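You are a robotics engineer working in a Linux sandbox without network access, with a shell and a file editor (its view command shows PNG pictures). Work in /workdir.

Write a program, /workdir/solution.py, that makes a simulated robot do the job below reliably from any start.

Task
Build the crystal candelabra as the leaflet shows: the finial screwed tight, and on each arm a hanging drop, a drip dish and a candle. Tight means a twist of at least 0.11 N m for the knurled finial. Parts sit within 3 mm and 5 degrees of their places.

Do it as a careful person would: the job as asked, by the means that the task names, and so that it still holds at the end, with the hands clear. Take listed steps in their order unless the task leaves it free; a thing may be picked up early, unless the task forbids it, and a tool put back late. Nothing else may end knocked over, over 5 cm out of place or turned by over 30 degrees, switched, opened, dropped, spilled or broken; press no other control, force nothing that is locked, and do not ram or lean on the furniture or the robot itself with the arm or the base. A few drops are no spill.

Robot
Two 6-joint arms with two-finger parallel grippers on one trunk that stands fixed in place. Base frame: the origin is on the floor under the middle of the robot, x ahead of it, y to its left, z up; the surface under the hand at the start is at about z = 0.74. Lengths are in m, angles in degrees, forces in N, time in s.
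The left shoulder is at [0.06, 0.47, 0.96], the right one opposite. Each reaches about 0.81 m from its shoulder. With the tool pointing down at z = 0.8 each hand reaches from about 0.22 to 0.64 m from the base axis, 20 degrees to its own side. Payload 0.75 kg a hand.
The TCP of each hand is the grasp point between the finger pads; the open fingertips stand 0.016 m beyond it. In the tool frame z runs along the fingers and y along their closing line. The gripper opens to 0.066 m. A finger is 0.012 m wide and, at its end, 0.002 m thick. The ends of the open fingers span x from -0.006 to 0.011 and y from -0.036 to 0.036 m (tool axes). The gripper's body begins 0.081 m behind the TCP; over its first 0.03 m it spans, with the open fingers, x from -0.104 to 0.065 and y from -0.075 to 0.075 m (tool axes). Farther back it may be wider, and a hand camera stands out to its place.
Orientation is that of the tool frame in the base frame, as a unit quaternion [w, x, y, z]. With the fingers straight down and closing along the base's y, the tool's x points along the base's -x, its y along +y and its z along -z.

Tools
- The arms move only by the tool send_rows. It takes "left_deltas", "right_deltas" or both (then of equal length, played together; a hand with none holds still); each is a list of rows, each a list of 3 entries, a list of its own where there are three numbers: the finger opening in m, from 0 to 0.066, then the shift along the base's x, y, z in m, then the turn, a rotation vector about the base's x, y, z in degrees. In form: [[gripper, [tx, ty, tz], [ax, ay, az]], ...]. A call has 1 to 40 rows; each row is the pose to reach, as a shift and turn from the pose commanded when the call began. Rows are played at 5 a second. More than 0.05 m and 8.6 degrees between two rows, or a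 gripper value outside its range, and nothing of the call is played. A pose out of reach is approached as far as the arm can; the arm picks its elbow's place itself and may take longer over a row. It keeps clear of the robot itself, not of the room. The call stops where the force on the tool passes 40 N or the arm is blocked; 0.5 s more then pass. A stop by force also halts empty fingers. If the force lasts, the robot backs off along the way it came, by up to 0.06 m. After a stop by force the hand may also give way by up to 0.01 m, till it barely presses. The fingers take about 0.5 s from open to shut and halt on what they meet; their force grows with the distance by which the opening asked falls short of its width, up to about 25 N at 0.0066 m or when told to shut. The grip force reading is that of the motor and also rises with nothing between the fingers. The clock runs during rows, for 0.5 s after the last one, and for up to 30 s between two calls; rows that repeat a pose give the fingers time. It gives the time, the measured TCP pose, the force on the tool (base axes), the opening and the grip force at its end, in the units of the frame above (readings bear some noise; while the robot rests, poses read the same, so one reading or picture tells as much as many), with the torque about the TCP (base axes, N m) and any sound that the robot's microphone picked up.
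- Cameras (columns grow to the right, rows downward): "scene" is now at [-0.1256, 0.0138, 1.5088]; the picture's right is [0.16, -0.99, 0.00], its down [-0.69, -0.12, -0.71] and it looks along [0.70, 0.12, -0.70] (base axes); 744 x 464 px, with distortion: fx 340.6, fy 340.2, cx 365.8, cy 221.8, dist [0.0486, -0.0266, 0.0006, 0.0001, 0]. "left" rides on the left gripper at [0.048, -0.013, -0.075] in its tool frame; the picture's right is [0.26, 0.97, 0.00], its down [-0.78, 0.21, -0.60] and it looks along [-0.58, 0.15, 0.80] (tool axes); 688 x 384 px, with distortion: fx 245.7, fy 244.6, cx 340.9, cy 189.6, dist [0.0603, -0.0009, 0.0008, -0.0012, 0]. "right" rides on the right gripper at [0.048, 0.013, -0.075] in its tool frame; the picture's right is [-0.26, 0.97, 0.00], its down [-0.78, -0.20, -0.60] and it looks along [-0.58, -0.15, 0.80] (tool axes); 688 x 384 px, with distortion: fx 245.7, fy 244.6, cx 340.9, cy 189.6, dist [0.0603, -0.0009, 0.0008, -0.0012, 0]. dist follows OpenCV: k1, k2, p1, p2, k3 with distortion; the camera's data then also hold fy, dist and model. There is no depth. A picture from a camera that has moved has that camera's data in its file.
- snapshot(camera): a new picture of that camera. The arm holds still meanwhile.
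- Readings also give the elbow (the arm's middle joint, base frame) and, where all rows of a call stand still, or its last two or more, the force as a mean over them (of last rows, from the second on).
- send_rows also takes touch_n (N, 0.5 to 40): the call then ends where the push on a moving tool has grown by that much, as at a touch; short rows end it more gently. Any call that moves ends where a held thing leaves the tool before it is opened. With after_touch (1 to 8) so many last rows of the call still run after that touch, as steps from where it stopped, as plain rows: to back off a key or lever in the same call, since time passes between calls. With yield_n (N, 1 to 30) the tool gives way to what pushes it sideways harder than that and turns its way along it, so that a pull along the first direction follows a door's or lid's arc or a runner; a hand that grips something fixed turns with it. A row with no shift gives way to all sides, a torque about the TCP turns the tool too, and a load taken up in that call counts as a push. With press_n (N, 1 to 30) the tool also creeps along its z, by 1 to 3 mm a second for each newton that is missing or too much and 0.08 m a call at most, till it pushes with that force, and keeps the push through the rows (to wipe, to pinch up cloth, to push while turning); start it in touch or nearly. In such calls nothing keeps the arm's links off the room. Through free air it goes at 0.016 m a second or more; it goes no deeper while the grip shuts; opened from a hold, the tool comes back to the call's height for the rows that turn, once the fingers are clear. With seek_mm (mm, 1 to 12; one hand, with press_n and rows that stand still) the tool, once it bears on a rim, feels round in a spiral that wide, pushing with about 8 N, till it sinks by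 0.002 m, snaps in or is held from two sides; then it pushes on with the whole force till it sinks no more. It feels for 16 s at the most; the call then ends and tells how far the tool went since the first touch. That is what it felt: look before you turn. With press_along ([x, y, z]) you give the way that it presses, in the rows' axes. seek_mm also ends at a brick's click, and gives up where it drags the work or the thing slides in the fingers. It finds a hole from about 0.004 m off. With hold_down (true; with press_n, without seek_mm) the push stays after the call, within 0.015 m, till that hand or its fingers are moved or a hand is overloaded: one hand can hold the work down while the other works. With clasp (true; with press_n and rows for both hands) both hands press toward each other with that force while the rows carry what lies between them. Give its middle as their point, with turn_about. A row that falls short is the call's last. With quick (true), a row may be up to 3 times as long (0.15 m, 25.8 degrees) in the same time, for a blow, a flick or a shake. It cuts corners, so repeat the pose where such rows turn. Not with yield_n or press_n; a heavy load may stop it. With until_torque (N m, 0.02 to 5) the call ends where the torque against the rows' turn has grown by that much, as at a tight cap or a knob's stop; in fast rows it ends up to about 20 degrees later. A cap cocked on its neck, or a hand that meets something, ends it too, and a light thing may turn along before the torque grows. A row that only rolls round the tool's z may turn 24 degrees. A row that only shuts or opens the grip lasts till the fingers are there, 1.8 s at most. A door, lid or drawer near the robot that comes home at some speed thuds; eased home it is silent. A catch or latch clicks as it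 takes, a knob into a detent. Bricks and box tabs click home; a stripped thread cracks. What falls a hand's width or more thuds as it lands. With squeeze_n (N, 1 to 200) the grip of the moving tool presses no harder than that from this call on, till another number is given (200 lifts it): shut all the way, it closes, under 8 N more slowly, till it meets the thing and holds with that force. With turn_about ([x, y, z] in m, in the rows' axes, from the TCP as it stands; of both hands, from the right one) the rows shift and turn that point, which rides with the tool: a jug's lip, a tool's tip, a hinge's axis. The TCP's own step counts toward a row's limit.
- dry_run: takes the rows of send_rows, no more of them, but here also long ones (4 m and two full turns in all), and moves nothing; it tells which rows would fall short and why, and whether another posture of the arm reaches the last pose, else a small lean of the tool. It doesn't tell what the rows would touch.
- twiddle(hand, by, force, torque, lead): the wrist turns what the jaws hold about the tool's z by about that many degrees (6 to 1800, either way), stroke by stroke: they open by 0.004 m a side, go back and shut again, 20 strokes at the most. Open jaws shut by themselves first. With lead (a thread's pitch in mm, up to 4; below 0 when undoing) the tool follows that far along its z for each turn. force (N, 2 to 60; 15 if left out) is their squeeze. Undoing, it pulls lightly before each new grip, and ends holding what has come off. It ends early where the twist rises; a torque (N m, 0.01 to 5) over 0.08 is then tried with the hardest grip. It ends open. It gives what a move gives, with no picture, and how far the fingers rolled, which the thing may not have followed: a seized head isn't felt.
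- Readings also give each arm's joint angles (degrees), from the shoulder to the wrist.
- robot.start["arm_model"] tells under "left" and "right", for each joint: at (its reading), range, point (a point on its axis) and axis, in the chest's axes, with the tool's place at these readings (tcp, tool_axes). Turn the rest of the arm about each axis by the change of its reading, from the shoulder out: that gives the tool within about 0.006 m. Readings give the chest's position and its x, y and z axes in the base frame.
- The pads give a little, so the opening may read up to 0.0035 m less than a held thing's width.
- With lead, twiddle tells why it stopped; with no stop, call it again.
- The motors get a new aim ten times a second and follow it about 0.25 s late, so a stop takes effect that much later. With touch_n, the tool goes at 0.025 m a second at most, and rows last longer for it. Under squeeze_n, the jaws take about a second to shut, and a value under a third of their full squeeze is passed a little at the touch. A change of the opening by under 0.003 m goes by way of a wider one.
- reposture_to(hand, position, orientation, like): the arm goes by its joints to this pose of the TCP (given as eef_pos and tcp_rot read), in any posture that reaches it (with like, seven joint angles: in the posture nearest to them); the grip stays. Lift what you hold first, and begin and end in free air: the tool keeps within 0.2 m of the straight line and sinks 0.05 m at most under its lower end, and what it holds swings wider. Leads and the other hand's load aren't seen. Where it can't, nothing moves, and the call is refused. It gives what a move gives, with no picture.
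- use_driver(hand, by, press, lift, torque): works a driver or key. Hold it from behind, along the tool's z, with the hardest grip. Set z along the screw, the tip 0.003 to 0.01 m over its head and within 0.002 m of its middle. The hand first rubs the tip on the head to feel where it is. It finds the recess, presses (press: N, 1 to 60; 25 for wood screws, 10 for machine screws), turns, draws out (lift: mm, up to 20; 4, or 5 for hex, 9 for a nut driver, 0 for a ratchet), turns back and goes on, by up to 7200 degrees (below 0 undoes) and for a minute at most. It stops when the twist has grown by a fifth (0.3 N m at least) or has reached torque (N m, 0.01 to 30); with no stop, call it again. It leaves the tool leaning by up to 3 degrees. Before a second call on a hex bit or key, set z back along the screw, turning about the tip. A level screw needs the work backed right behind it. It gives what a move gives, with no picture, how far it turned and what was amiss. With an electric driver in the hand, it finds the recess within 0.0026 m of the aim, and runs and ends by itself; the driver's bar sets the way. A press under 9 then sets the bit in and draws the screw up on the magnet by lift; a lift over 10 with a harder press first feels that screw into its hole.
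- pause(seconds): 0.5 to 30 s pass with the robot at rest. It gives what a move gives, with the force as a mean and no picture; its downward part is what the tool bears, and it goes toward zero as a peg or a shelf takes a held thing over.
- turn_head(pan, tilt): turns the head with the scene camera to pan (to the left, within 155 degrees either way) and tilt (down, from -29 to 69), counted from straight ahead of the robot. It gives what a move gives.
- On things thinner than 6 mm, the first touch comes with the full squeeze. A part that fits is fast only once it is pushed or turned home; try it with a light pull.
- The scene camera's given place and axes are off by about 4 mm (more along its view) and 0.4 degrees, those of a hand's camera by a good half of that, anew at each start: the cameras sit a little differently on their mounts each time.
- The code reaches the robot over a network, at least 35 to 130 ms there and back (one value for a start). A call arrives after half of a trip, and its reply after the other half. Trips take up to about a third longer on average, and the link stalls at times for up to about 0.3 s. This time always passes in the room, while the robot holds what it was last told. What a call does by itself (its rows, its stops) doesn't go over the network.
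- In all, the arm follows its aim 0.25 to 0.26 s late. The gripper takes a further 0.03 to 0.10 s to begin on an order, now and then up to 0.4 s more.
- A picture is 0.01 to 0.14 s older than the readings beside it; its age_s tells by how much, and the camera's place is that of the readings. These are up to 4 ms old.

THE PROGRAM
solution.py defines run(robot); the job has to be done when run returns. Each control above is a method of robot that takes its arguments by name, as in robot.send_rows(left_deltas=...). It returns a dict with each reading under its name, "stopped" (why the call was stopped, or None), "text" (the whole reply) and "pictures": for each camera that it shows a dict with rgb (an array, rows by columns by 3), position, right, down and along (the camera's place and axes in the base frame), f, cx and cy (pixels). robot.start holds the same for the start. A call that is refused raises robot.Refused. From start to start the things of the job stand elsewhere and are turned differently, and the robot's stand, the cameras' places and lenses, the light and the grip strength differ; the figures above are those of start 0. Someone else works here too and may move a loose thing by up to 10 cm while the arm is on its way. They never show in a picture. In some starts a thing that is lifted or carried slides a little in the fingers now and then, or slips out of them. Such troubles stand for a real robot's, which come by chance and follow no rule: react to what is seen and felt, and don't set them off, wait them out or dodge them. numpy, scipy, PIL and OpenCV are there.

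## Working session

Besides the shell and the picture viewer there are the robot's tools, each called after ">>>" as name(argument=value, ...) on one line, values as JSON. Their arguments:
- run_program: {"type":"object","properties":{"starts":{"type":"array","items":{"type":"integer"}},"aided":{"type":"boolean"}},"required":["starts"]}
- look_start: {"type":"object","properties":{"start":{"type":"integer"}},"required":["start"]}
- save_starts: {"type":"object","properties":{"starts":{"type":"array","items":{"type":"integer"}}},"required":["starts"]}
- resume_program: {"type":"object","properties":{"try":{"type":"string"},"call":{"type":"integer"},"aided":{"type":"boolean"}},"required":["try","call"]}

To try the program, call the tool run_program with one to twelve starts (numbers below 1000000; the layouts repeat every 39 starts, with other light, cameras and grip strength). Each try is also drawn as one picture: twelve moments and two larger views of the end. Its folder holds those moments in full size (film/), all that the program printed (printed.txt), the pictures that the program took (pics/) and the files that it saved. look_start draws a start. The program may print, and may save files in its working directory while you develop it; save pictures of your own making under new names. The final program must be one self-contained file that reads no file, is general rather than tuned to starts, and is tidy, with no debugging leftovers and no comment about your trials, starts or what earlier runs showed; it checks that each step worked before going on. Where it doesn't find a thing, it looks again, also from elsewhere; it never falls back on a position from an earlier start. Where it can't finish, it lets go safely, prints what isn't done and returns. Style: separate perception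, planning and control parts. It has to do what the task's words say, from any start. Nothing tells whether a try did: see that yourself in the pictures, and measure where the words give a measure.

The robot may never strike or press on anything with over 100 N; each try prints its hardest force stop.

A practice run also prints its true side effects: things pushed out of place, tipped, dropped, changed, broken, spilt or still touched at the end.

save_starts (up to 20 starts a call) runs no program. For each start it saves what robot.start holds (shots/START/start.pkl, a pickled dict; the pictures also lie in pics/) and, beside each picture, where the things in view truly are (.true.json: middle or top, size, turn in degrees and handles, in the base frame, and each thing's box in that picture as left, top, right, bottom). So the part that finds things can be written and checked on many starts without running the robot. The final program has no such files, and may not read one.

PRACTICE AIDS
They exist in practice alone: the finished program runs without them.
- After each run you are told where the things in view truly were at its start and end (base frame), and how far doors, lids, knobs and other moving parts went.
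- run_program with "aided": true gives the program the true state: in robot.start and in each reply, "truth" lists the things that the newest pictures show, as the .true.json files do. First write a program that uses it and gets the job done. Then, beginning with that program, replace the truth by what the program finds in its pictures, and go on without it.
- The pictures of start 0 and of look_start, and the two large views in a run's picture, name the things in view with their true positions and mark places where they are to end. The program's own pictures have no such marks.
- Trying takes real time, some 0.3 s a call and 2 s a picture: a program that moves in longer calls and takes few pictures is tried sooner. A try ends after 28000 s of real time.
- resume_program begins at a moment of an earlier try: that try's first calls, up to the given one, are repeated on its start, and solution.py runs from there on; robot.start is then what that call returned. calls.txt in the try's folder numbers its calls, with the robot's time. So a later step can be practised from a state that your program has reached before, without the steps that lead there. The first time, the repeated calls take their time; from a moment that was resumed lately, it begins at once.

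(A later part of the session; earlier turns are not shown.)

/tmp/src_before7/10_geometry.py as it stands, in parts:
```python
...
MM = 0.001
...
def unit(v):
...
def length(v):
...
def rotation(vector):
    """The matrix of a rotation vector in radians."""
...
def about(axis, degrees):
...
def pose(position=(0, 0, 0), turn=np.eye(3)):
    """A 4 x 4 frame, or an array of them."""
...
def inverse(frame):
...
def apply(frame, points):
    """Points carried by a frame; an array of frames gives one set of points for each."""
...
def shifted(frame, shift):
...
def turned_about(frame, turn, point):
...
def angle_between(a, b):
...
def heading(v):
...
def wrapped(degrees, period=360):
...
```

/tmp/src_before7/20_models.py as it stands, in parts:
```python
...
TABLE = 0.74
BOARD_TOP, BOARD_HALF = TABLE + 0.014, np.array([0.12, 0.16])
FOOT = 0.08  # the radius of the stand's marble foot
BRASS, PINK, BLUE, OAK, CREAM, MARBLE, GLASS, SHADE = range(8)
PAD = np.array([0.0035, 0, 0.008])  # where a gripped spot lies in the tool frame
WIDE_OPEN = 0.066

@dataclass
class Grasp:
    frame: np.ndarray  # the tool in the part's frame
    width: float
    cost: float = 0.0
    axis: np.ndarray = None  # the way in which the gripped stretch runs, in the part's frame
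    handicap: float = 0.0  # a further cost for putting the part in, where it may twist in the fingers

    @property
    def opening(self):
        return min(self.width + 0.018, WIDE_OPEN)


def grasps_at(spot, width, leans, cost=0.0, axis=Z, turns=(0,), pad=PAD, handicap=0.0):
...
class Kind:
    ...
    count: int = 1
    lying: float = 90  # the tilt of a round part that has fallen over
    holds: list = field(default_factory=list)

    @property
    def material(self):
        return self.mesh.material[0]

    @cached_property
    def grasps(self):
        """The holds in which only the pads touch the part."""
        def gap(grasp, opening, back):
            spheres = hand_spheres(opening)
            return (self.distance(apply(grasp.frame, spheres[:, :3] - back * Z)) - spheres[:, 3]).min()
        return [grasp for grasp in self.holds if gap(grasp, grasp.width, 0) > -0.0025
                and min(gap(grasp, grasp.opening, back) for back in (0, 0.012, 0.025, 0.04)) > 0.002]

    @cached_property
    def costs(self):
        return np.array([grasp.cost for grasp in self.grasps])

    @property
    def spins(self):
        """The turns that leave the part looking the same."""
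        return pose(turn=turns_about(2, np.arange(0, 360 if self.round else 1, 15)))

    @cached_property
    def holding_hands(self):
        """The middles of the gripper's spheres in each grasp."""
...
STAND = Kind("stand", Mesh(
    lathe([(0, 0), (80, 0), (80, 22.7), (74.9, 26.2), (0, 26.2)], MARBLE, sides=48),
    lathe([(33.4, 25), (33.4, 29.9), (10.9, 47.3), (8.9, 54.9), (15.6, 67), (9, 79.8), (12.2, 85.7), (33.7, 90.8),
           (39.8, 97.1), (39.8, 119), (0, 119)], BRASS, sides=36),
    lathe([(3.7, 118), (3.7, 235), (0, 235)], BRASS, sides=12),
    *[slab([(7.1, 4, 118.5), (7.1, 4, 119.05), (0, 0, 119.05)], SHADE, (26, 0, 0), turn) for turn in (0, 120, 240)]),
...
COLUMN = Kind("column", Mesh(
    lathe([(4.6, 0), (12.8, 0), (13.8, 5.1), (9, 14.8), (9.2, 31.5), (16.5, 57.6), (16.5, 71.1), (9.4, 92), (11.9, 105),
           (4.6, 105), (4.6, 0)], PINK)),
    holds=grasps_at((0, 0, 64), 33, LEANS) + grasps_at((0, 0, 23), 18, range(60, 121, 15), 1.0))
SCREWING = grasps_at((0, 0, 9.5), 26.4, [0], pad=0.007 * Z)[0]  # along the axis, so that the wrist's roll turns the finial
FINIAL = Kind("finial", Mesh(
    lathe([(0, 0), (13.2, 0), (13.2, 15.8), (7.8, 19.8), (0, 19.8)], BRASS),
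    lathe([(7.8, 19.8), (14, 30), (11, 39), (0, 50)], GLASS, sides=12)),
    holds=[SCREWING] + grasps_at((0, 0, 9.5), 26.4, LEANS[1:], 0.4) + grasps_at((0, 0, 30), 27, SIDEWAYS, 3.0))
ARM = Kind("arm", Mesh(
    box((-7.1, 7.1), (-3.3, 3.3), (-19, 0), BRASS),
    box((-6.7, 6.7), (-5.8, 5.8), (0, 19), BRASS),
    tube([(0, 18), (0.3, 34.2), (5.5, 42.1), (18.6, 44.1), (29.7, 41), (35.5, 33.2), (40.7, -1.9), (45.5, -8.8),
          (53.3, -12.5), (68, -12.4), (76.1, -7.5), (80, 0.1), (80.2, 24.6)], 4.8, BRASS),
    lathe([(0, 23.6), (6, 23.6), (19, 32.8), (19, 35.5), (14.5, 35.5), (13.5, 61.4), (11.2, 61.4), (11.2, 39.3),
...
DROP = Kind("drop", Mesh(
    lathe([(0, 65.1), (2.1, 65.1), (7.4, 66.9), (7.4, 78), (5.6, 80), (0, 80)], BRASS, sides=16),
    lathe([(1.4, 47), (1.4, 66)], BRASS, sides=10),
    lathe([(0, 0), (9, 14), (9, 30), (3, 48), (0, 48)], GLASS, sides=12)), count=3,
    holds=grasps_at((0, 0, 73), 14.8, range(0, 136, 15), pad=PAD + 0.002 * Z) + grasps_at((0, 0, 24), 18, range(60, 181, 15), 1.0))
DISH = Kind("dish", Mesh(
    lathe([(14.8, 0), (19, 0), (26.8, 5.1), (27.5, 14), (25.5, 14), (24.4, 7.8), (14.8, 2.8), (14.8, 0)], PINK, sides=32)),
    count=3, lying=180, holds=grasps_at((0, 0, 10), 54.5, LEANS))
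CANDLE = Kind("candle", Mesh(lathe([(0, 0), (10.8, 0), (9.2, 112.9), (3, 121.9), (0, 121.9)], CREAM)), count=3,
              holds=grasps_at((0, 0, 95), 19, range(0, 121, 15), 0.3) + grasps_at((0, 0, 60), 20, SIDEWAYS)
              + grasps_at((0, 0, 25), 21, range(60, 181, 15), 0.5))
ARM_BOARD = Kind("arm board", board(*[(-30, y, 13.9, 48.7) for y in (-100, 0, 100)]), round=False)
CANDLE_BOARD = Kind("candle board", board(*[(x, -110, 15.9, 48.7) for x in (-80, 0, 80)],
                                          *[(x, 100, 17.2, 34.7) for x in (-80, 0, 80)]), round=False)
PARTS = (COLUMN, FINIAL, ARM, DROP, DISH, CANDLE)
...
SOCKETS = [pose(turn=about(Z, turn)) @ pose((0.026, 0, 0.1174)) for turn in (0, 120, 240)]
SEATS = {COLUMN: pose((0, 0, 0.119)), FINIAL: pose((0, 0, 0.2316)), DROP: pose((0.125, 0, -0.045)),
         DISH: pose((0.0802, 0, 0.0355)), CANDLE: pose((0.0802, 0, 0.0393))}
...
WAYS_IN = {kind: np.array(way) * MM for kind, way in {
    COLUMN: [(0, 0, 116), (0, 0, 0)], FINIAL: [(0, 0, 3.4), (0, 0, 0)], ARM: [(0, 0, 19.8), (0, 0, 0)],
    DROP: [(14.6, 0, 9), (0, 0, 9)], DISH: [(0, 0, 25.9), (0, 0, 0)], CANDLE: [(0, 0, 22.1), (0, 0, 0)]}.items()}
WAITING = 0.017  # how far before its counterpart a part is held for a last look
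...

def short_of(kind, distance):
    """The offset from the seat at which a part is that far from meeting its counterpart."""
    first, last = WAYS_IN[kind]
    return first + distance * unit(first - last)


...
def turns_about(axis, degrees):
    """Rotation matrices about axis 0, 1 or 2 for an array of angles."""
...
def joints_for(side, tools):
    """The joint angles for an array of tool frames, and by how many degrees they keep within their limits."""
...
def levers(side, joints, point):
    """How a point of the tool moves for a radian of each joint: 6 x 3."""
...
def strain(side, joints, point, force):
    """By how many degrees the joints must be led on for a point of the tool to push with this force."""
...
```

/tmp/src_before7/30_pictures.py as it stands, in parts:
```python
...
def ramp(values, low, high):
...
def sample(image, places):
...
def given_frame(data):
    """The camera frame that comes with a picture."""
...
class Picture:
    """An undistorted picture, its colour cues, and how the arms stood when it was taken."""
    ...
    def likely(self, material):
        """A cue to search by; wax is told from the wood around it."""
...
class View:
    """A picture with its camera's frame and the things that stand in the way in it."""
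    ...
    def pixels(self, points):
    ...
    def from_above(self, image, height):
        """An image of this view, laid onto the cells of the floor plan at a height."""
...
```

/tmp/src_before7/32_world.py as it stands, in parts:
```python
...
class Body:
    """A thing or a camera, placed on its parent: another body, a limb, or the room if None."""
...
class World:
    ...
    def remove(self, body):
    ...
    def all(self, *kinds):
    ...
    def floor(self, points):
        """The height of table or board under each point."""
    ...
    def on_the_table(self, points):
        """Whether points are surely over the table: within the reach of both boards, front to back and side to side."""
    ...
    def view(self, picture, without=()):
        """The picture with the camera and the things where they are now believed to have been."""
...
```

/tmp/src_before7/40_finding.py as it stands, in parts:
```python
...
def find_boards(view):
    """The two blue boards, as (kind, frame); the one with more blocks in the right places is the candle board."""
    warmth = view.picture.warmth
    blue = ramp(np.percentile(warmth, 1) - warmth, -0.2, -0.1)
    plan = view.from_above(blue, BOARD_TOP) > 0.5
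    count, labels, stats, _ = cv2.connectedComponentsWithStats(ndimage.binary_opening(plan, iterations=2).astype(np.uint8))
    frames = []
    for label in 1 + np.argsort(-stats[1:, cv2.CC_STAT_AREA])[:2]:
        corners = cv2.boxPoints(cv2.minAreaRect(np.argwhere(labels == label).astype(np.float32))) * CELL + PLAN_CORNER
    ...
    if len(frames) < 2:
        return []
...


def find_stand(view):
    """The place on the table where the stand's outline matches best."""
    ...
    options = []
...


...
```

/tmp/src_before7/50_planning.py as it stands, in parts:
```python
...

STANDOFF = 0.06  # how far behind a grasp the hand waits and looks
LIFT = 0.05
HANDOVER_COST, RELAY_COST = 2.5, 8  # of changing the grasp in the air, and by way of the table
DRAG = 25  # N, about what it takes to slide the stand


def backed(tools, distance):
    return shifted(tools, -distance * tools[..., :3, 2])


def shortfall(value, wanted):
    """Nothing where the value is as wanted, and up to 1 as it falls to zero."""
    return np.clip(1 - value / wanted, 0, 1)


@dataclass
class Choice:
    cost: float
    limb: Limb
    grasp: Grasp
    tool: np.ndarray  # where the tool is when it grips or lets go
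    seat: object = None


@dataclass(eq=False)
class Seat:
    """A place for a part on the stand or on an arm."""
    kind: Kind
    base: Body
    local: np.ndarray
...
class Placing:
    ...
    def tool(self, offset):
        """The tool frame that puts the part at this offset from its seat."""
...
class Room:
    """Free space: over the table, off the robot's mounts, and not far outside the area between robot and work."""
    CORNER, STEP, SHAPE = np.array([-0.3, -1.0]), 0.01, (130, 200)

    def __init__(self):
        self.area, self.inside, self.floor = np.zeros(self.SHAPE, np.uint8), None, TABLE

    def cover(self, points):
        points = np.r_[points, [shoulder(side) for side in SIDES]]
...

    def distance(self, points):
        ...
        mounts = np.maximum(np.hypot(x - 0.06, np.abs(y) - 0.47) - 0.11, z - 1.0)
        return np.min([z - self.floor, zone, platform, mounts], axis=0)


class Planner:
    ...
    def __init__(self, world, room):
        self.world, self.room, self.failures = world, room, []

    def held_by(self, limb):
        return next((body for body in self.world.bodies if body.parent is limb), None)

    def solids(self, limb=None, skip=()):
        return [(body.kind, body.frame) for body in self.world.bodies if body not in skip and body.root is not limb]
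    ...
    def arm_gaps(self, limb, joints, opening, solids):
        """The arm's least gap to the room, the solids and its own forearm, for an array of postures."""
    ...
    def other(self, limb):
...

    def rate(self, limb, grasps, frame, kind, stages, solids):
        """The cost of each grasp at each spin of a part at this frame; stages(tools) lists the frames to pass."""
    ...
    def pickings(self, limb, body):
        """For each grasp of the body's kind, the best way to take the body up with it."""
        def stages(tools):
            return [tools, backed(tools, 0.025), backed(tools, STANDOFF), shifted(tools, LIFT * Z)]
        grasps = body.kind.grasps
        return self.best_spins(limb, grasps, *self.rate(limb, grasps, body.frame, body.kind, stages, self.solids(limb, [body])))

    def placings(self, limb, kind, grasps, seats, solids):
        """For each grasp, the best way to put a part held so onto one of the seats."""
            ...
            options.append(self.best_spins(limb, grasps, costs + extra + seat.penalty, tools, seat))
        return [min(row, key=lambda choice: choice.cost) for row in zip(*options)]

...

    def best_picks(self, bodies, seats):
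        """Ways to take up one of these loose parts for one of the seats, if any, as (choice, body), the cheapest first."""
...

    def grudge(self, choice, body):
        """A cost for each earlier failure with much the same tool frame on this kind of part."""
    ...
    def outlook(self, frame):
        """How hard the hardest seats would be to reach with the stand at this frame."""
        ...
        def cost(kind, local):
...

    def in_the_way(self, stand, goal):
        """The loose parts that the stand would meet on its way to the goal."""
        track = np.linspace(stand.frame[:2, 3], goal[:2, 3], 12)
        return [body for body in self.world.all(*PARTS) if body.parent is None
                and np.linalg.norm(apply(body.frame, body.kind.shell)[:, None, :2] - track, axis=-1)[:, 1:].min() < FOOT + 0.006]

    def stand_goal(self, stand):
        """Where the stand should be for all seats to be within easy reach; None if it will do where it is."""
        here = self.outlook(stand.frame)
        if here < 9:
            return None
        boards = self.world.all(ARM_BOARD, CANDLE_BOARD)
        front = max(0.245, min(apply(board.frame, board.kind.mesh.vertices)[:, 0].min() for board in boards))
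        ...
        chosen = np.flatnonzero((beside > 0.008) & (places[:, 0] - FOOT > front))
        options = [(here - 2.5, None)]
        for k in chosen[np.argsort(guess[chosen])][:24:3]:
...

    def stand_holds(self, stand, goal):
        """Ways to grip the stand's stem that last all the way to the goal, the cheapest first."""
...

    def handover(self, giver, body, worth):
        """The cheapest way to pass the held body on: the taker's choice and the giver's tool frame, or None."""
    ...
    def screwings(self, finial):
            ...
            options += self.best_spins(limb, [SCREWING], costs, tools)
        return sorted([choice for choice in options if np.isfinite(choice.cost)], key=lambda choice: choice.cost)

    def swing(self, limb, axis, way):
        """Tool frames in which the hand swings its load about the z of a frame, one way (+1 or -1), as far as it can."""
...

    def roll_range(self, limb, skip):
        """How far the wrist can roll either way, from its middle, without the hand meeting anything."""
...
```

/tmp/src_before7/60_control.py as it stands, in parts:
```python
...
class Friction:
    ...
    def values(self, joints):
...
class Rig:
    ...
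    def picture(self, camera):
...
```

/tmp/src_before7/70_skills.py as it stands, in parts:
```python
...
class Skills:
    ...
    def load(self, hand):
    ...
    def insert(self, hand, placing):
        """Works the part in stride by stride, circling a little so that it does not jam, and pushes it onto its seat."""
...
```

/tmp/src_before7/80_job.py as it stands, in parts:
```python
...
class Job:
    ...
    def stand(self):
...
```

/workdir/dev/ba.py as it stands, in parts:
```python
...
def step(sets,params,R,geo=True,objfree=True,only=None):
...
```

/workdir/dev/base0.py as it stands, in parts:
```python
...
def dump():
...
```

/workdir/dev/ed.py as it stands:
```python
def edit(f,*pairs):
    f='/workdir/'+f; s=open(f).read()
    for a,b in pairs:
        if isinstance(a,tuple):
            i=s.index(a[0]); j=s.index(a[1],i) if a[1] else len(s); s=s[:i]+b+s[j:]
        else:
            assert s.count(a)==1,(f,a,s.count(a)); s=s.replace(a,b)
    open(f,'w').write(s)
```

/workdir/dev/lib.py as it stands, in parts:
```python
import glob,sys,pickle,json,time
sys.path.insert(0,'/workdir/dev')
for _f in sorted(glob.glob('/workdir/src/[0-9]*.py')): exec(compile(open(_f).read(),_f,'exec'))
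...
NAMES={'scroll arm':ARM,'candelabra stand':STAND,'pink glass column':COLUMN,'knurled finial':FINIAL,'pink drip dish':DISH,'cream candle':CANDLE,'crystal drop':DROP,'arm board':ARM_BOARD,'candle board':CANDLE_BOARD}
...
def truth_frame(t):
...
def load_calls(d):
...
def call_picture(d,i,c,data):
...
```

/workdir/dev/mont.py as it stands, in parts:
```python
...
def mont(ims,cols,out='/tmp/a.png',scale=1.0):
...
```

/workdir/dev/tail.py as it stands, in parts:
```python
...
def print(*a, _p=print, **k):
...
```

```bash
cd /workdir; cat > /tmp/e1.py <<'E'
import sys; sys.path.insert(0,'/workdir/dev')
from ed import edit
edit('src/20_models.py',
('''FOOT = 0.08  # the radius of the stand's marble foot
''','''FOOT = 0.08  # the radius of the stand's marble foot
LEAFLET_HALF, LEAFLET_HEIGHT, LEAFLET_LEAN = 0.212, 0.303, 30
'''),
('''may twist in the fingers

    @property
    def opening(self):
        return min(self.width + 0.018, WIDE_OPEN)
''','''may twist in the fingers
    spare: float = 0.018  # by how much the fingers open beyond its width

    @property
    def opening(self):
        return min(self.width + self.spare, WIDE_OPEN)
'''),
('''    @property
    def wobble(self):''','''    @cached_property
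    def steady_turns(self):
        """Ways to set the part down, and what speaks against each."""
        headings = turns_about(2, np.arange(0, 360, 20))
        if not self.round:
            sides = (headings[:, None] @ turns_about(0, np.array([-90, 90]))).reshape(-1, 3, 3)
            return sides, np.zeros(len(sides))
        upright = headings if self.mesh.vertices[self.mesh.vertices[:, 2] < MM, 0].max() > 0.01 else headings[:0]
        fallen = (headings[:, None] @ about(X, self.lying) @ headings[::2]).reshape(-1, 3, 3)
        return np.r_[upright, fallen], np.r_[np.zeros(len(upright)), np.full(len(fallen), 4)]

    @property
    def wobble(self):'''),
('''def short_of(kind, distance):''','''def finished(stand):
    """The kinds and frames of all parts of the finished candelabra, with its stand at this frame."""
    arms = stand @ np.array(SOCKETS)
    return ([(STAND, stand), (COLUMN, stand @ SEATS[COLUMN]), (FINIAL, stand @ SEATS[FINIAL])] + [(ARM, arm) for arm in arms]
            + [(kind, arm @ SEATS[kind]) for kind in (DROP, DISH, CANDLE) for arm in arms])


def short_of(kind, distance):'''))
edit('src/40_finding.py',
('''def find_stand(view):''','''def find_leaflet(view):
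    """The frame at the middle of the leaflet's lower edge, with z up the card: where paper meets the table."""
    grid = lambda ys, zs: np.array(list(itertools.product([0], ys, zs)))
    across, lean = np.linspace(-0.95, 0.95, 16) * LEAFLET_HALF, about(Y, LEAFLET_LEAN)
    face = grid(across, [0.006, 0.016, 0.03]) @ lean.T
    around = np.r_[grid(across, [0.006, 0.016]) @ about(Y, -90).T,
                   grid(np.array([-1.15, -1.06, 1.06, 1.15]) * LEAFLET_HALF, [0.01, 0.03, 0.05]) @ lean.T]
    places = np.array(list(itertools.product(np.arange(0.5, 0.86, 0.008), np.arange(-0.25, 0.36, 0.02), [TABLE])))
    frames = pose(places[:, None], turns_about(2, np.arange(-18, 19, 3))).reshape(-1, 4, 4)
    paper = view.picture.likely(CREAM)
    on, off = (sample(paper, view.pixels(apply(frames, points))).mean(1) for points in (face, around))
    return frames[np.argmax(on - off)] @ pose(turn=lean)


def find_stand(view):'''))
edit('src/50_planning.py',
(('STANDOFF = 0.06','def shortfall'),'''STANDOFF = 0.06  # how far behind a grasp the hand waits and looks
LIFT = 0.05
HANDOVER_COST, RELAY_COST, CLEARING_COST = 2.5, 8, 5  # of changing grasp in the air or by way of the table; of moving a part aside
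DRAG = 25  # N, about what it takes to slide the stand


def backed(tools, distance, way=Z):
    """Tool frames drawn back against a way that is given in their own axes."""
    return shifted(tools, -distance * tools[..., :3, :3] @ way)


def gripping(kind, frame, grasps):
    """The tool frames of each grasp at each spin of a part at this frame."""
    return frame @ kind.spins @ np.array([grasp.frame for grasp in grasps])[:, None]


def slants(count):
    """Small departures from a grasp, as frames in the tool's own, which the shutting fingers make up for."""
    steps = np.random.default_rng(0).uniform(-1, 1, (count, 6)) * [0.002, 0.001, 0.002, 0.16, 0.14, 0.16]
    return np.array([shifted(turned_about(np.eye(4), rotation(step[3:]), PAD), step[:3]) for step in steps])


'''),
('''    seat: object = None

''','''    seat: object = None
    way: np.ndarray = field(default_factory=lambda: Z)  # in which the hand comes in, in its own axes

    @property
    def standoff(self):
        return backed(self.tool, STANDOFF, self.way)

'''),
('''    """Free space: over the table, off the robot's mounts, and not far outside the area between robot and work."""''',
 '''    """Free space: off the table, the leaflet and the robot's mounts, and not far outside the area between robot and work."""'''),
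('''        self.area, self.inside, self.floor = np.zeros(self.SHAPE, np.uint8), None, TABLE
''','''        self.area, self.inside, self.floor = np.zeros(self.SHAPE, np.uint8), None, TABLE
        self.leaflet = pose(10 * X)
'''),
('''        return np.min([z - self.floor, zone, platform, mounts], axis=0)''',
'''        behind, across, up = apply(inverse(self.leaflet), points).T
        leaflet = np.max([-behind, np.abs(across) - LEAFLET_HALF, up - LEAFLET_HEIGHT], axis=0) - 0.008
        return np.min([z - self.floor, zone, platform, mounts, leaflet], axis=0)'''),
('''        self.world, self.room, self.failures = world, room, []
''','''        self.world, self.room, self.failures = world, room, []
        self.site = None  # where the stand is to be
'''),
(('    def rate(self','    def placings(self'),'''    def rate(self, limb, grasps, stages, solids):
        """The cost of each grasp at each of its tool frames; these are the first of the stages that the hand must pass."""
        tools = stages[0]
        joints, room = limb.joints_for(np.array(stages))
        swing = np.abs(joints - joints[0]).max((0, -1))
        room = np.where(swing < 45, room.min(0), -1)
        gaps = np.full(room.shape, -1.0)
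        openings = np.array([grasp.opening for grasp in grasps])[:, None]
        for opening in np.unique(openings):
            chosen = np.argwhere((room > 1) & (openings == opening))
            gaps[tuple(chosen.T)] = 1
            for stage in joints:
                if len(chosen):
                    which = tuple(chosen.T)
                    gaps[which] = np.minimum(gaps[which], self.arm_gaps(limb, stage[which], opening, solids))
                    chosen = chosen[gaps[which] > 0.001]
        costs = (np.array([grasp.cost for grasp in grasps])[:, None] + 3 * shortfall(gaps, 0.012) ** 2
                 + 2 * shortfall(room, 14) ** 2 + swing / 40 + 0.4 * (1 + tools[..., 2, 2]) + 0.6 * np.maximum(tools[..., 2, 0], 0))
        return np.where(gaps > 0.001, costs, np.inf)

    @staticmethod
    def cheapest(limb, grasps, costs, tools, seat=None):
        """For each grasp, the best of its tool frames."""
        return [Choice(row.min(), limb, grasp, frames[row.argmin()], seat) for grasp, row, frames in zip(grasps, costs, tools)]

    def pickings(self, limb, body, solids):
        """For each grasp of the body's kind, the best way to take the body up with it."""
        grasps = body.kind.grasps
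        tools = gripping(body.kind, body.frame, grasps)
        stages = [tools, backed(tools, 0.025), backed(tools, STANDOFF), shifted(tools, LIFT * Z)]
        return self.cheapest(limb, grasps, self.rate(limb, grasps, stages, solids), tools)

    def tight_pickings(self, limb, body, solids):
        """The same for a narrow place: less wide open, a little askew, and coming in from behind or from above."""
        grasps = [replace(grasp, spare=0.011) for grasp in body.kind.grasps]
        tools = (gripping(body.kind, body.frame, grasps)[:, :, None] @ slants(20)).reshape(len(grasps), -1, 4, 4)
        axes = np.array([grasp.axis for grasp in grasps]) @ body.frame[:3, :3].T
        askew = 1 + 8 * np.abs(tools[..., :3, 1] @ axes[..., None])[..., 0]
        solids = solids + [(body.kind, body.frame)]
        behind, above = (self.cheapest(limb, grasps, askew + self.rate(limb, grasps, stages, solids), tools) for stages in (
            [backed(tools, far) for far in (0, 0.012, 0.03, STANDOFF)] + [shifted(tools, LIFT * Z)],
            [shifted(tools, far * Z) for far in (0, 0.012, 0.03, STANDOFF)]))
        return [a if a.cost <= b.cost else replace(b, way=-b.tool[2, :3]) for a, b in zip(behind, above)]

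'''),
(('''            def stages(tools):
                return ([tools, backed(tools, 0.02)''','        return [min(row, key'),'''            tools = gripping(kind, seat.frame, grasps)
            stages = [backed(tools, far) for far in (0, 0.02, 0.05)] + [
                shifted(tools, seat.frame[:3, :3] @ offset) for offset in (short_of(kind, WAITING), WAYS_IN[kind].mean(0))]
            options.append(self.cheapest(limb, grasps, self.rate(limb, grasps, stages, solids) + extra + seat.penalty, tools, seat))
'''),
(('    def best_picks(self','    def grudge(self'),'''    def picks(self, bodies, solids, worth=None):
        """Ways to take up one of these loose parts, as (choice, body), the cheapest first; worth tells what each leads to."""
        options = []
        for method in (self.pickings, self.tight_pickings):
            for body, limb in itertools.product(bodies, self.world.limbs.values()):
                others = [solid for solid in solids if solid[1] is not body.local]
                for choice, later in zip(method(limb, body, others), worth[limb] if worth else body.kind.costs):
                    if np.isfinite(choice.cost):
                        choice.cost += min(later, RELAY_COST) + self.grudge(choice, body)
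                        options.append((choice, body))
            if min_cost(options) < RELAY_COST + 2 * bool(worth) - 2:
                break
        return sorted(options, key=lambda option: option[0].cost)

    def best_picks(self, bodies, seats):
        """Ways to take up one of these loose parts for one of the seats, if any."""
        solids = self.solids(skip=bodies if len(bodies) == 1 else ())
        return self.picks(bodies, self.solids(), seats and self.worth(bodies[0].kind, seats, solids))

    def hindrances(self, cost, targets):
        """The loose parts near the targets that are better moved aside; cost(solids) rates the move that they hinder."""
        apart = lambda body: min(length(body.middle - target.middle) for target in targets)
        skip = sorted([body for body in self.loose(*PARTS) if body not in targets and apart(body) < 0.24], key=apart, reverse=True)
        now = cost(self.solids())
        best = cost(self.solids(skip=skip)) if now > CLEARING_COST + 3 else now
        if not best + CLEARING_COST < now:
            return []
        for body in list(skip):
            without = cost(self.solids(skip=[other for other in skip if other is not body]))
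            if without < best + CLEARING_COST:
                skip.remove(body)
                best = without
        return skip

    def hindering(self, bodies):
        """The loose parts to be moved aside before one of these can be taken up."""
        return self.hindrances(lambda solids: min_cost(self.picks(bodies, solids)), bodies)

    def later_solids(self, kind):
        """The boards, and as much of the candelabra as will be there when this kind of part has its turn."""
        return ([(body.kind, body.frame) for body in self.world.all(ARM_BOARD, CANDLE_BOARD)]
                + [solid for solid in finished(self.site) if solid[0] not in PARTS[PARTS.index(kind) + (kind.count > 1):]])

    def overshadowed(self):
        """The loose parts that can be taken up now, and will be hard to get at under the candelabra."""
        return [body for body in self.loose(*PARTS) if length((body.middle - self.site[:3, 3])[:2]) < 0.2
                and min_cost(self.picks([body], self.later_solids(body.kind))) > RELAY_COST
                and min_cost(self.picks([body], self.solids())) < RELAY_COST]

'''),
('''    def solids(self, limb=None, skip=()):''','''    def loose(self, *kinds):
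        return [body for body in self.world.all(*kinds) if body.parent is None]

    def solids(self, limb=None, skip=()):'''),
('''@dataclass
class Choice:''','''def min_cost(options):
    return min([choice.cost for choice, _ in options], default=np.inf)


@dataclass
class Choice:'''),
(('    def in_the_way(self','    def stand_goal'),'''    def in_the_way(self, stand, goal):
        """The loose parts that the stand would meet on its way to the goal."""
        track = np.linspace(stand.frame[:2, 3], goal[:2, 3], 12)
        return [body for body in self.loose(*PARTS)
                if np.linalg.norm(apply(body.frame, body.kind.shell)[:, None, :2] - track, axis=-1)[:, 1:].min() < FOOT + 0.006]

'''),
(('    def stand_holds(self','    def handover(self'),'''    def stand_holds(self, stand, solids):
        """Ways to grip the stand's stem that last all the way to its site, as (choice, stand), the cheapest first."""
        shift, options = self.site[:3, 3] - stand.frame[:3, 3], []
        tools, solids = gripping(STAND, stand.frame, STAND.grasps), [solid for solid in solids if solid[0] is not STAND]
        stages = [tools, backed(tools, STANDOFF), shifted(tools, shift / 2), shifted(tools, shift + 0.03 * unit(shift)),
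                  backed(shifted(tools, shift), STANDOFF)]
        for limb in self.world.limbs.values():
            for choice in self.cheapest(limb, STAND.grasps, self.rate(limb, STAND.grasps, stages, solids), tools):
                if np.isfinite(choice.cost):
                    arm = limb.side, limb.joints_for(choice.tool)[0], PAD
                    lag = np.radians(strain(*arm, DRAG * unit(shift))) @ levers(*arm)
                    choice.cost += self.grudge(choice, stand) + (length(lag) / 0.04) ** 2
                    options.append((choice, stand))
        return sorted(options, key=lambda option: option[0].cost)

    def free_spots(self, body):
        """Level spots with room for the body, off the stand's way, and how crowded each is."""
        spots = np.array(list(itertools.product(np.arange(0.24, 0.66, 0.025), np.arange(-0.5, 0.51, 0.025), [0])))
        extent = 0.018 if body.kind in (CANDLE, COLUMN) else body.kind.mesh.radius
        patches = spots[:, None] + np.r_[[0 * X], turns_about(2, np.arange(0, 360, 30)) @ X * (extent + 0.006)]
        floors = self.world.floor(patches)
        spots[:, 2], patches[..., 2] = floors[:, 0], floors + 0.02
        track = np.linspace(self.world.all(STAND)[0].frame[:3, 3], self.site[:3, 3], 6)
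        beside = np.linalg.norm((spots[:, None] - track)[..., :2], axis=-1).min(1) - extent
        free = ((np.ptp(floors, axis=1) == 0) & self.world.on_the_table(patches).all(1) & (beside > FOOT + 0.04)
                & (self.gaps(patches, 0, self.solids(body.parent)) > 0.012))
        crowding = 3 * shortfall(beside, 0.22) + sum(
            3 * shortfall(np.linalg.norm((spots - other.middle)[:, :2], axis=1), 0.2) ** 2 for other in self.loose(*PARTS))
        return spots[free], crowding[free]

    def resting_places(self, limb, body, seats):
        """Tool frames that set the held body down where it is in nobody's way and is easy to take up again."""
        kind, (spots, crowding), (turns, doubts) = body.kind, self.free_spots(body), body.kind.steady_turns
        if not len(spots):
            return []
        feet = turns @ kind.mesh.middle * [1, 1, 0] + np.outer((kind.mesh.vertices @ turns[:, 2].T).min(0) - 0.001, Z)
        frames = pose(spots[:, None] - feet, turns)
        tools, solids = frames @ inverse(body.local), self.solids(limb)
        grasps = [Grasp(None, limb.opening, cost) for cost in crowding]
        stages = [tools, backed(tools, 0.025), backed(tools, 0.05), shifted(tools, LIFT * Z)]
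        costs = (self.rate(limb, grasps, stages, solids) + doubts).ravel()
        order = np.argsort(costs)[:min(np.isfinite(costs).sum(), 1500)]
        options, worth = [], seats and self.worth(kind, seats, solids)
        later = self.later_solids(kind) + [(other.kind, other.frame) for other in self.loose(*PARTS)]
        for index in order:
            frame = frames.reshape(-1, 4, 4)[index]
            points = apply(frame, kind.shell)
            if (all(length((frame - other)[:3, 3]) > 0.07 for _, other in options) and np.ptp(self.world.floor(points)) == 0
                    and self.gaps(points[None] + 0.012 * Z, 0, solids)[0] > 0.008):
                options.append((costs[index] + min(min_cost(self.picks([Body(kind, frame)], later, worth)), 30), frame))
                if len(options) == 8:
                    break
        return [frame @ inverse(body.local) for _, frame in sorted(options, key=lambda option: option[0])]

'''),
(('''        def stages(tools):
            return [tools, backed(tools, 0.05)]
        options = []''','        return sorted([choice for choice in options if np.isfinite'),'''        options, tools = [], gripping(FINIAL, finial.frame, [SCREWING])
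        for limb in self.world.limbs.values():
            costs = self.rate(limb, [SCREWING], [tools, backed(tools, 0.05)], self.solids(skip=[finial]))
            options += self.cheapest(limb, [SCREWING], costs + np.abs(limb.joints_for(tools)[0][..., 5]) / 100, tools)
'''),
(('    def swing(self','    def roll_range'),''),
('''        """Where the stand should be for all seats to be within easy reach; None if it will do where it is."""
        here = self.outlook(stand.frame)
        if here < 9:
            return None
''','''        """Where the stand should be for all seats to be within easy reach."""
        here = self.outlook(stand.frame)
        if here < 9:
            return stand.frame
'''),
("options = [(here - 2.5, None)]","options = [(here - 2.5, stand.frame)]"),
)
E
python /tmp/e1.py; sed -n 10,24p src/30_pictures.py; sed -n 33,50p src/10_geometry.py; cat > /tmp/l.py <<'E'
import sys; sys.path.insert(0,'/workdir/dev')
from lib import *
ims=[];out={}
for s in range(39):
    d=pickle.load(open(f'/workdir/shots/{s}/start.pkl','rb'))['pictures']['scene']
    v=View(Picture('scene',d,{}),given_frame(d)); t=time.time(); F=find_leaflet(v); out[s]=F
    im=v.picture.rgb[...,::-1].copy(); h=LEAFLET_HALF;H=LEAFLET_HEIGHT
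    c=v.pixels(apply(F,np.array([[0,h,0],[0,-h,0],[0,-h,H],[0,h,H]]))); cv2.polylines(im,[c.astype(np.int32)],True,(0,0,255),2)
    m=int(np.clip(c[:,0].mean(),150,590)); ims.append(im[:250,m-150:m+150])
print(time.time()-t); mont(ims,8,scale=.6); pickle.dump(out,open('/workdir/dev/leaflets.pkl','wb'))
E
python /tmp/l.py
```

```text
def ramp(values, low, high):
    return np.clip((values - low) / (high - low), 0, 1).astype(np.float32)


def sample(image, places):
    places = np.asarray(places, np.float32)
    return cv2.remap(image, places[..., 0], places[..., 1], cv2.INTER_LINEAR, borderMode=cv2.BORDER_REPLICATE)


def given_frame(data):
    """The camera frame that comes with a picture."""
    u, _, v = np.linalg.svd(np.array([data["right"], data["down"], data["along"]], float).T)
    return pose(data["position"], u @ v)


def pose(position=(0, 0, 0), turn=np.eye(3)):
    """A 4 x 4 frame, or an array of them."""
    frame = np.zeros(np.broadcast_shapes(np.shape(position)[:-1], np.shape(turn)[:-2]) + (4, 4))
    frame[..., :3, :3], frame[..., :3, 3], frame[..., 3, 3] = turn, position, 1
    return frame


def inverse(frame):
    back = np.swapaxes(frame[..., :3, :3], -1, -2)
    return pose(-(back @ frame[..., :3, 3:])[..., 0], back)


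def apply(frame, points):
    """Points carried by a frame; an array of frames gives one set of points for each."""
    shift = frame[:3, 3] if frame.ndim == 2 else frame[..., None, :3, 3]
    return np.asarray(points) @ np.swapaxes(frame[..., :3, :3], -1, -2) + shift


0.1595771312713623
```

View /tmp/a.png

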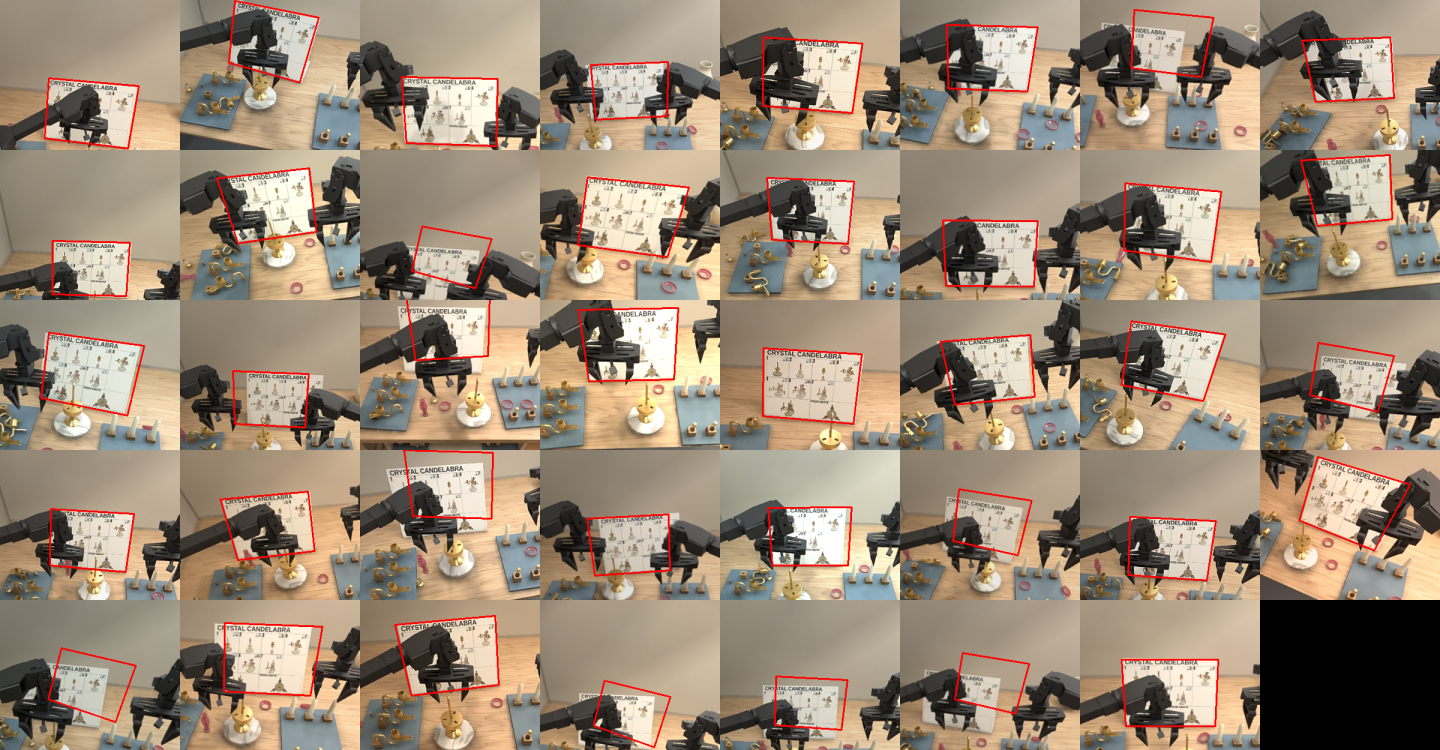

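```bash
cd /workdir; cat > /tmp/e1.py <<'E'
import sys; sys.path.insert(0,'/workdir/dev')
from ed import edit
edit('src/40_finding.py',
('''    paper = view.picture.likely(CREAM)
''','''    warmth = view.picture.warmth
    wood = np.percentile(view.from_above(warmth, TABLE)[100:200, 150:350], 70)
    paper = ramp(wood - warmth, 0.04, 0.16) * ramp(warmth, -0.15, -0.05) * (1 - view.picture.cues[SHADE])
'''))
E
python /tmp/e1.py; cat > /tmp/l.py <<'E'
import sys; sys.path.insert(0,'/workdir/dev')
from lib import *
ims=[];out={}
def do(d):
    v=View(Picture('scene',d,{}),given_frame(d)); F=find_leaflet(v)
    im=v.picture.rgb[...,::-1].copy(); h=LEAFLET_HALF;H=LEAFLET_HEIGHT
    c=v.pixels(apply(F,np.array([[0,h,0],[0,-h,0],[0,-h,H],[0,h,H]]))); cv2.polylines(im,[c.astype(np.int32)],True,(0,0,255),2)
    m=int(np.clip(c[:,0].mean(),150,590)); ims.append(im[:250,m-150:m+150]); return F
for s in range(39):
    out[s]=do(pickle.load(open(f'/workdir/shots/{s}/start.pkl','rb'))['pictures']['scene'])
ims=[ims[k] for k in (6,10,17,18,23,26,27,29,32,33,35,36,37)]
for r in sorted(glob.glob('/workdir/runs/012_*')+glob.glob('/workdir/runs/021_*')):
    r=r.split('/')[-1]
    for i,(n,k,o) in enumerate(load_calls(r)):
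        if n=='snapshot' and k['camera']=='scene':
            out[int(r.split('start')[1])]=do(call_picture(r,i,'scene',o['pictures']['scene'])); break
mont(ims,8,scale=.55); pickle.dump(out,open('/workdir/dev/leaflets.pkl','wb'))
E
python /tmp/l.py
```

```text
(no output)
```

View /tmp/a.png

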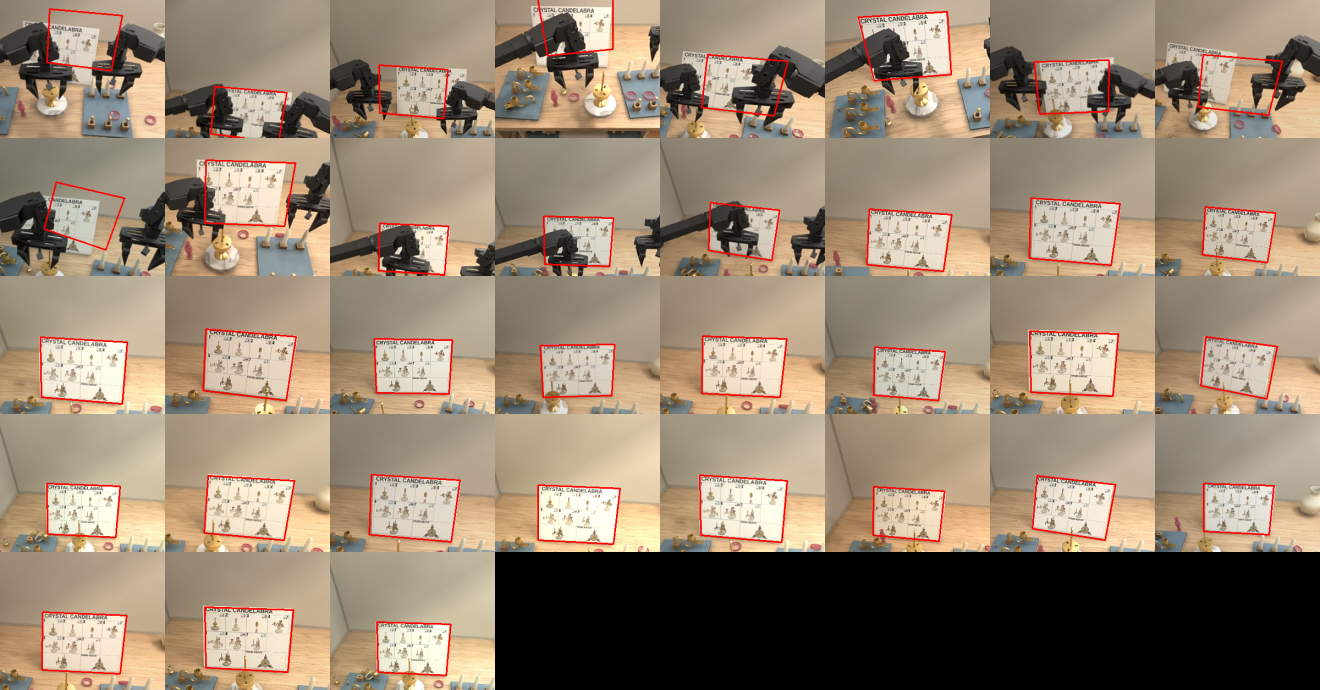

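```bash
cd /workdir; cat > dev/fin.py <<'E'
"""python dev/fin.py RUNPREFIX : last true offsets of mounted parts from their nominal places"""
import sys; sys.path.insert(0,'/workdir/dev')
from lib import *
def report(r):
    C=load_calls(r); last={}
    for i,(n,k,o) in enumerate(C):
        if not isinstance(o,dict) or not o.get('truth'): continue
        T=o['truth']; T=T['things'] if isinstance(T,dict) else T
        st=[t for t in T if 'stand' in t['name']]
        if not st: continue
        S=truth_frame(st[0])[1]
        for t in T:
            if t['name'] not in NAMES or NAMES[t['name']] not in PARTS: continue
            K=NAMES[t['name']]; mid=np.array([0,0,.061]) if K is CANDLE else K.mesh.middle
            places=[S@SEATS[K]] if K in (COLUMN,FINIAL) else [S@s@(np.eye(4) if K is ARM else SEATS[K]) for s in SOCKETS]
            for j,P in enumerate(places):
                e=apply(inverse(P),np.array(t['centre']))-mid
                if length(e)<0.012: last[K.name,j]=(np.rint(e*1e3).astype(int).tolist(),t['tilt'])+((round(wrapped(t['yaw']-heading(P[:3,0]))),) if K is ARM else ())
    print(r,' '.join(f"\n  {K.name[:4]} "+' '.join(str(v).replace(' ','') for (n,j),v in sorted(last.items()) if n==K.name) if K in (COLUMN,ARM) else K.name[:4]+' '+' '.join(str(v).replace(' ','') for (n,j),v in sorted(last.items()) if n==K.name) for K in PARTS).replace('\n ',''))
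for r in sorted(glob.glob(f'/workdir/runs/{sys.argv[1]}*')): report(r.split('/')[-1])
E
python dev/fin.py 021; grep -n "finial\|fini" runs/021_start11/log.txt | head -20; cat dev/replay.py
```

```text
021_start11  colu ([-1,0,-1],0) fini ([0,0,-8],0)  arm ([0,-1,-3],2,0) ([1,-1,-3],2,0) ([1,0,-2],3,0) drop ([2,-1,-6],2) ([-2,-2,-6],2) ([-1,1,-6],3) dish ([2,-1,-3],2) ([3,0,-3],2) ([2,0,-3],3) cand ([4,-1,-4],2) ([5,-1,-4],2) ([4,1,-4],3)
021_start13  colu ([-1,-1,-1],0) fini ([0,0,0],0)  arm  drop  dish  cand 
021_start19  colu ([0,0,-1],0) fini ([0,0,-8],0)  arm ([1,2,-2],2,0) ([1,0,-2],2,0) ([0,0,-3],2,0) drop ([3,2,-5],2) ([-1,1,-5],2) ([-1,0,-5],2) dish ([2,2,-3],2) ([1,0,-3],2) cand 
021_start2  colu ([1,1,-1],0) fini ([0,0,-8],0)  arm ([0,-1,-2],1,-1) ([1,1,-2],2,0) ([1,1,-2],2,0) drop ([-2,2,-7],4) ([-1,1,-5],2) ([3,2,-6],2) dish  cand 
021_start25  colu  fini   arm  drop  dish  cand 
021_start26  colu ([0,1,-1],0) fini ([0,0,-8],0)  arm ([1,1,-2],2,0) ([2,0,-2],2,0) ([1,1,-2],2,0) drop ([1,0,-5],2) ([-2,1,-5],2) dish  cand 
021_start3  colu ([1,0,-1],0) fini ([0,0,-1],0)  arm  drop  dish  cand 
021_start33  colu ([0,0,-1],0) fini ([0,0,-8],0)  arm ([1,-2,-2],2,0) ([1,0,-2],2,-1) ([1,0,-2],2,0) drop ([2,-3,-5],2) ([3,-10,3],18) ([-1,-1,-5],2) dish  cand 
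021_start4  colu ([0,0,-1],0) fini ([0,0,-8],0)  arm ([1,1,-2],2,1) ([1,0,-3],2,0) ([0,1,-3],2,0) drop ([0,3,-5],2) ([1,2,-6],2) ([0,2,-6],2) dish ([1,2,-3],2) ([2,1,-3],2) ([1,1,-3],2) cand ([4,1,-4],2) ([4,1,-4],2)
021_start9  colu ([-1,1,-1],0) fini ([8,-6,5],3)  arm  drop  dish  cand 
31:[25]   found fini23 [0.544, 0.482, 0.767] tilt5 s0.75 c0.90 n69
57:[54]   look scene CB8:95 AB9:96 stan10:86(1.3,6) arm11:83 arm12:84 arm13:82 dish22:89 dish20:89(1.5,0) dish21:93 colu19:87 cand18:91 cand16:91 cand17:88 fini23:69(1.2,0) drop24:81 drop14:88 drop15:100
58:[54]   look scene CB8:95(1.1,0) AB9:96 stan10:88(1.8,0) arm11:85 arm12:84 arm13:84 dish22:89 dish20:92 dish21:94 colu19:87 cand18:91 cand16:91 cand17:88 fini23:69 drop24:76 drop14:88 drop15:100
62:[56]   look left AB9:86(1.9,0) arm13:76(1.5,0) arm12:72 arm11:75(1.1,0) fini23:88(1.7,5) colu19:75
64:[58]   look left arm13:83 AB9:93 arm12:77 arm11:70 fini23:78 colu19:67
68:[62]   look left AB9:86 arm12:72 arm13:79 fini23:87 colu19:74(1.0,0)
91:[74] > take ['fini23']  cpu28
92:[75] > close_in left fini23 <left c1.9 w26 h0.0 lean0 tool5 at[0.543, 0.483, 0.76]> cpu29
93:[76]   look left AB9:80 arm12:81 !fini23:80/c100/s6/n30
95:[78]   look left AB9:71 !fini23:82/c100/s6/n49 !fini23:100/c100/s5/n36
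99:[82]   look left AB9:81 fini23:74(3.2,8)
102:[85]   look left stan10:73(1.2,0) arm11:74 AB9:92 colu19:70 arm12:66 !fini23:75/c43/s0/n61 !fini23:77/c45/s0/n62
103:[85]   WATCH fini23 UNSEEN offset [-1.3, -0.2, 19.4] depth -16.0 tilt [0.2, 0.5, 0.0]
105:[87]   look left stan10:78(1.1,0) arm11:69 colu19:61 AB9:89 arm12:78 !fini23:73/c30/s0/n60 !fini23:73/c35/s0/n62
106:[87]   WATCH fini23 UNSEEN offset [0.4, 2.4, 3.6] depth -0.2 tilt [0.4, 0.1, 0.0]
109:[90]   look left stan10:73 arm11:75 colu19:72 AB9:89 arm12:74 !fini23:74/c39/s1/n57 !fini23:74/c39/s0/n57
110:[90]   WATCH fini23 UNSEEN offset [-0.7, 1.6, 0.4] depth 3.0 tilt [0.5, 0.1, 0.0]
113:[92] > release left fini23 stan10 cpu31
116:[96]   look left AB9:71(1.1,0) stan10:79(1.3,0) arm13:74 arm12:82 arm11:100 colu19:88 !fini23:86/c59/s1/n37 !fini23:100/c42/s0/n26
117:[96] > inspect     fini23 cpu31
"""python dev/replay.py RUN FROM(checkpoint or 0) TO [picture call numbers] : replays recorded replies offline"""
import sys,os; sys.path.insert(0,'/workdir/dev')
OFFLINE=True
from lib import load_calls,call_picture,mont,NAMES
import glob
for _f in sorted(glob.glob('/workdir/src/[0-9]*.py'))+['/workdir/dev/tail.py']: exec(compile(open(_f).read(),_f,'exec'))
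class Done(BaseException): pass
class Fake:
    class Refused(Exception): pass
    def __init__(s,d,count,stop):
        s.C=load_calls(d); s.base=s.C[0][1].get('count',0); s.start=s.C[0][2]; s.count=count; s.stop=stop; s.last=s.start; s.truth={}
    def __getattr__(s,n):
        def f(**k):
            while True:
                s.count+=1
                if s.count>s.stop or s.count-s.base>=len(s.C): raise Done()
                name,args,o=s.C[s.count-s.base]
                if name==n: break
                if name=='snapshot': s.count-=1; return s.last
                if n=='snapshot': s.last=o; s.job.skills.world.set_postures({x:posture_reading(o,x) for x in SIDES})
            if n=='snapshot':
                c=args['camera']; o=dict(o); o['pictures']={k['camera']:call_picture(None,0,c,o['pictures'][c])}
            else: s.last=o
            return o
        return f
def overlay(view,bodies,scale=2):
    im=cv2.resize(view.picture.rgb[...,::-1],None,fx=scale,fy=scale,interpolation=cv2.INTER_CUBIC)
    for b in bodies:
        if view.may_show(b.kind.mesh,b.frame):
            for u in view.outline(b.kind.mesh,b.frame,b,300).pixels: cv2.circle(im,tuple(int(a) for a in ((u+0.5)*scale-0.5)*4),int(2*scale),(0,0,255) if b.misses else (0,160,0),-1,cv2.LINE_AA,2)
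    im=im[::-1,::-1].copy() if view.picture.camera!='scene' else im
    cv2.putText(im,str(REC.count),(5,40),0,1.4,(255,0,0),3); return im
IMS=[]; WANT=[]
def HOOK(w,p):
    if REC.count in WANT or WANT==[0]: IMS.append(overlay(w.view(p),w.bodies))
def load(d,name):
    global REC
    REC=Fake(d,int(str(name).lstrip('s')),10**6)
    REC.job=_U(open(f'/workdir/runs/{d}/ck/{name}.pkl','rb')).load(); return REC.job
def replay(d,start,stop,x=None):
    global REC
    REC=Fake(d,start,stop)
    try:
        if x:
            exec(open(f'/workdir/dev/{x}.py').read().replace('REC = Rec(robot)','pass').replace('job = Job(REC);','job = REC.job = Job(REC);'),globals()); run(REC); return REC.job
        if start: REC.job=job=_U(open(f'/workdir/runs/{d}/ck/{start}.pkl','rb')).load()
        else: REC.job=job=Job(REC); job.prepare()
        steps(job)
    except Done: pass
    return REC.job
if __name__=='__main__':
    WANT=[int(a) for a in sys.argv[4:]]
    job=replay(sys.argv[1],int(sys.argv[2]),int(sys.argv[3]))
    if IMS: mont(IMS[-12:],1 if len(IMS)<2 else 2 if len(IMS)<7 else 3,scale=1 if len(IMS)<2 else 0.6 if len(IMS)<7 else 0.42)
```

```bash
cd /workdir; cat > /tmp/f.py <<'E'
import sys; sys.path.insert(0,'/workdir/dev')
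from lib import *
import re
ims=[]
for r in ['021_start11','021_start13','021_start3','021_start2']:
    C=load_calls(r); L=open(f'runs/{r}/log.txt').read()
    got=[]
    for i,(n,k,o) in enumerate(C):
        if n!='snapshot' or k['camera']=='scene': continue
        T=o.get('truth') or []; T=T['things'] if isinstance(T,dict) else T
        t=[t for t in T if 'finial' in t['name']]
        if not t: continue
        d=o['pictures'][k['camera']]; v=np.array(t[0]['centre'])-d['position']; dist=length(v); el=angle_between(v,-Z)
        if dist<0.16: got.append((el,i,d,t[0],k['camera']))
    for el,i,d,t,c in sorted(got,key=lambda g:-g[0])[:3]:
        P=Picture(c,call_picture(r,i,c,d),{}); u=View(P,given_frame(d)).pixels(np.array(t['centre']))
        im=cv2.getRectSubPix(P.rgb[...,::-1].copy(),(170,170),tuple(u.astype(float)))[::-1,::-1]; im=cv2.resize(im,None,fx=2.2,fy=2.2,interpolation=cv2.INTER_CUBIC)
        cv2.putText(im,f"{r[9:]}:{i} el{el:.0f}",(3,14),0,.5,(255,0,0),1); ims.append(im)
print(t)
mont(ims,4)
E
python /tmp/f.py
```

```text
{'name': 'knurled finial', 'centre': [0.366, 0.2, 0.988], 'size': [0.028, 0.028, 0.05], 'yaw': -69.0, 'tilt': 0, 'foot_top_z': [0.963, 1.013]}
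```

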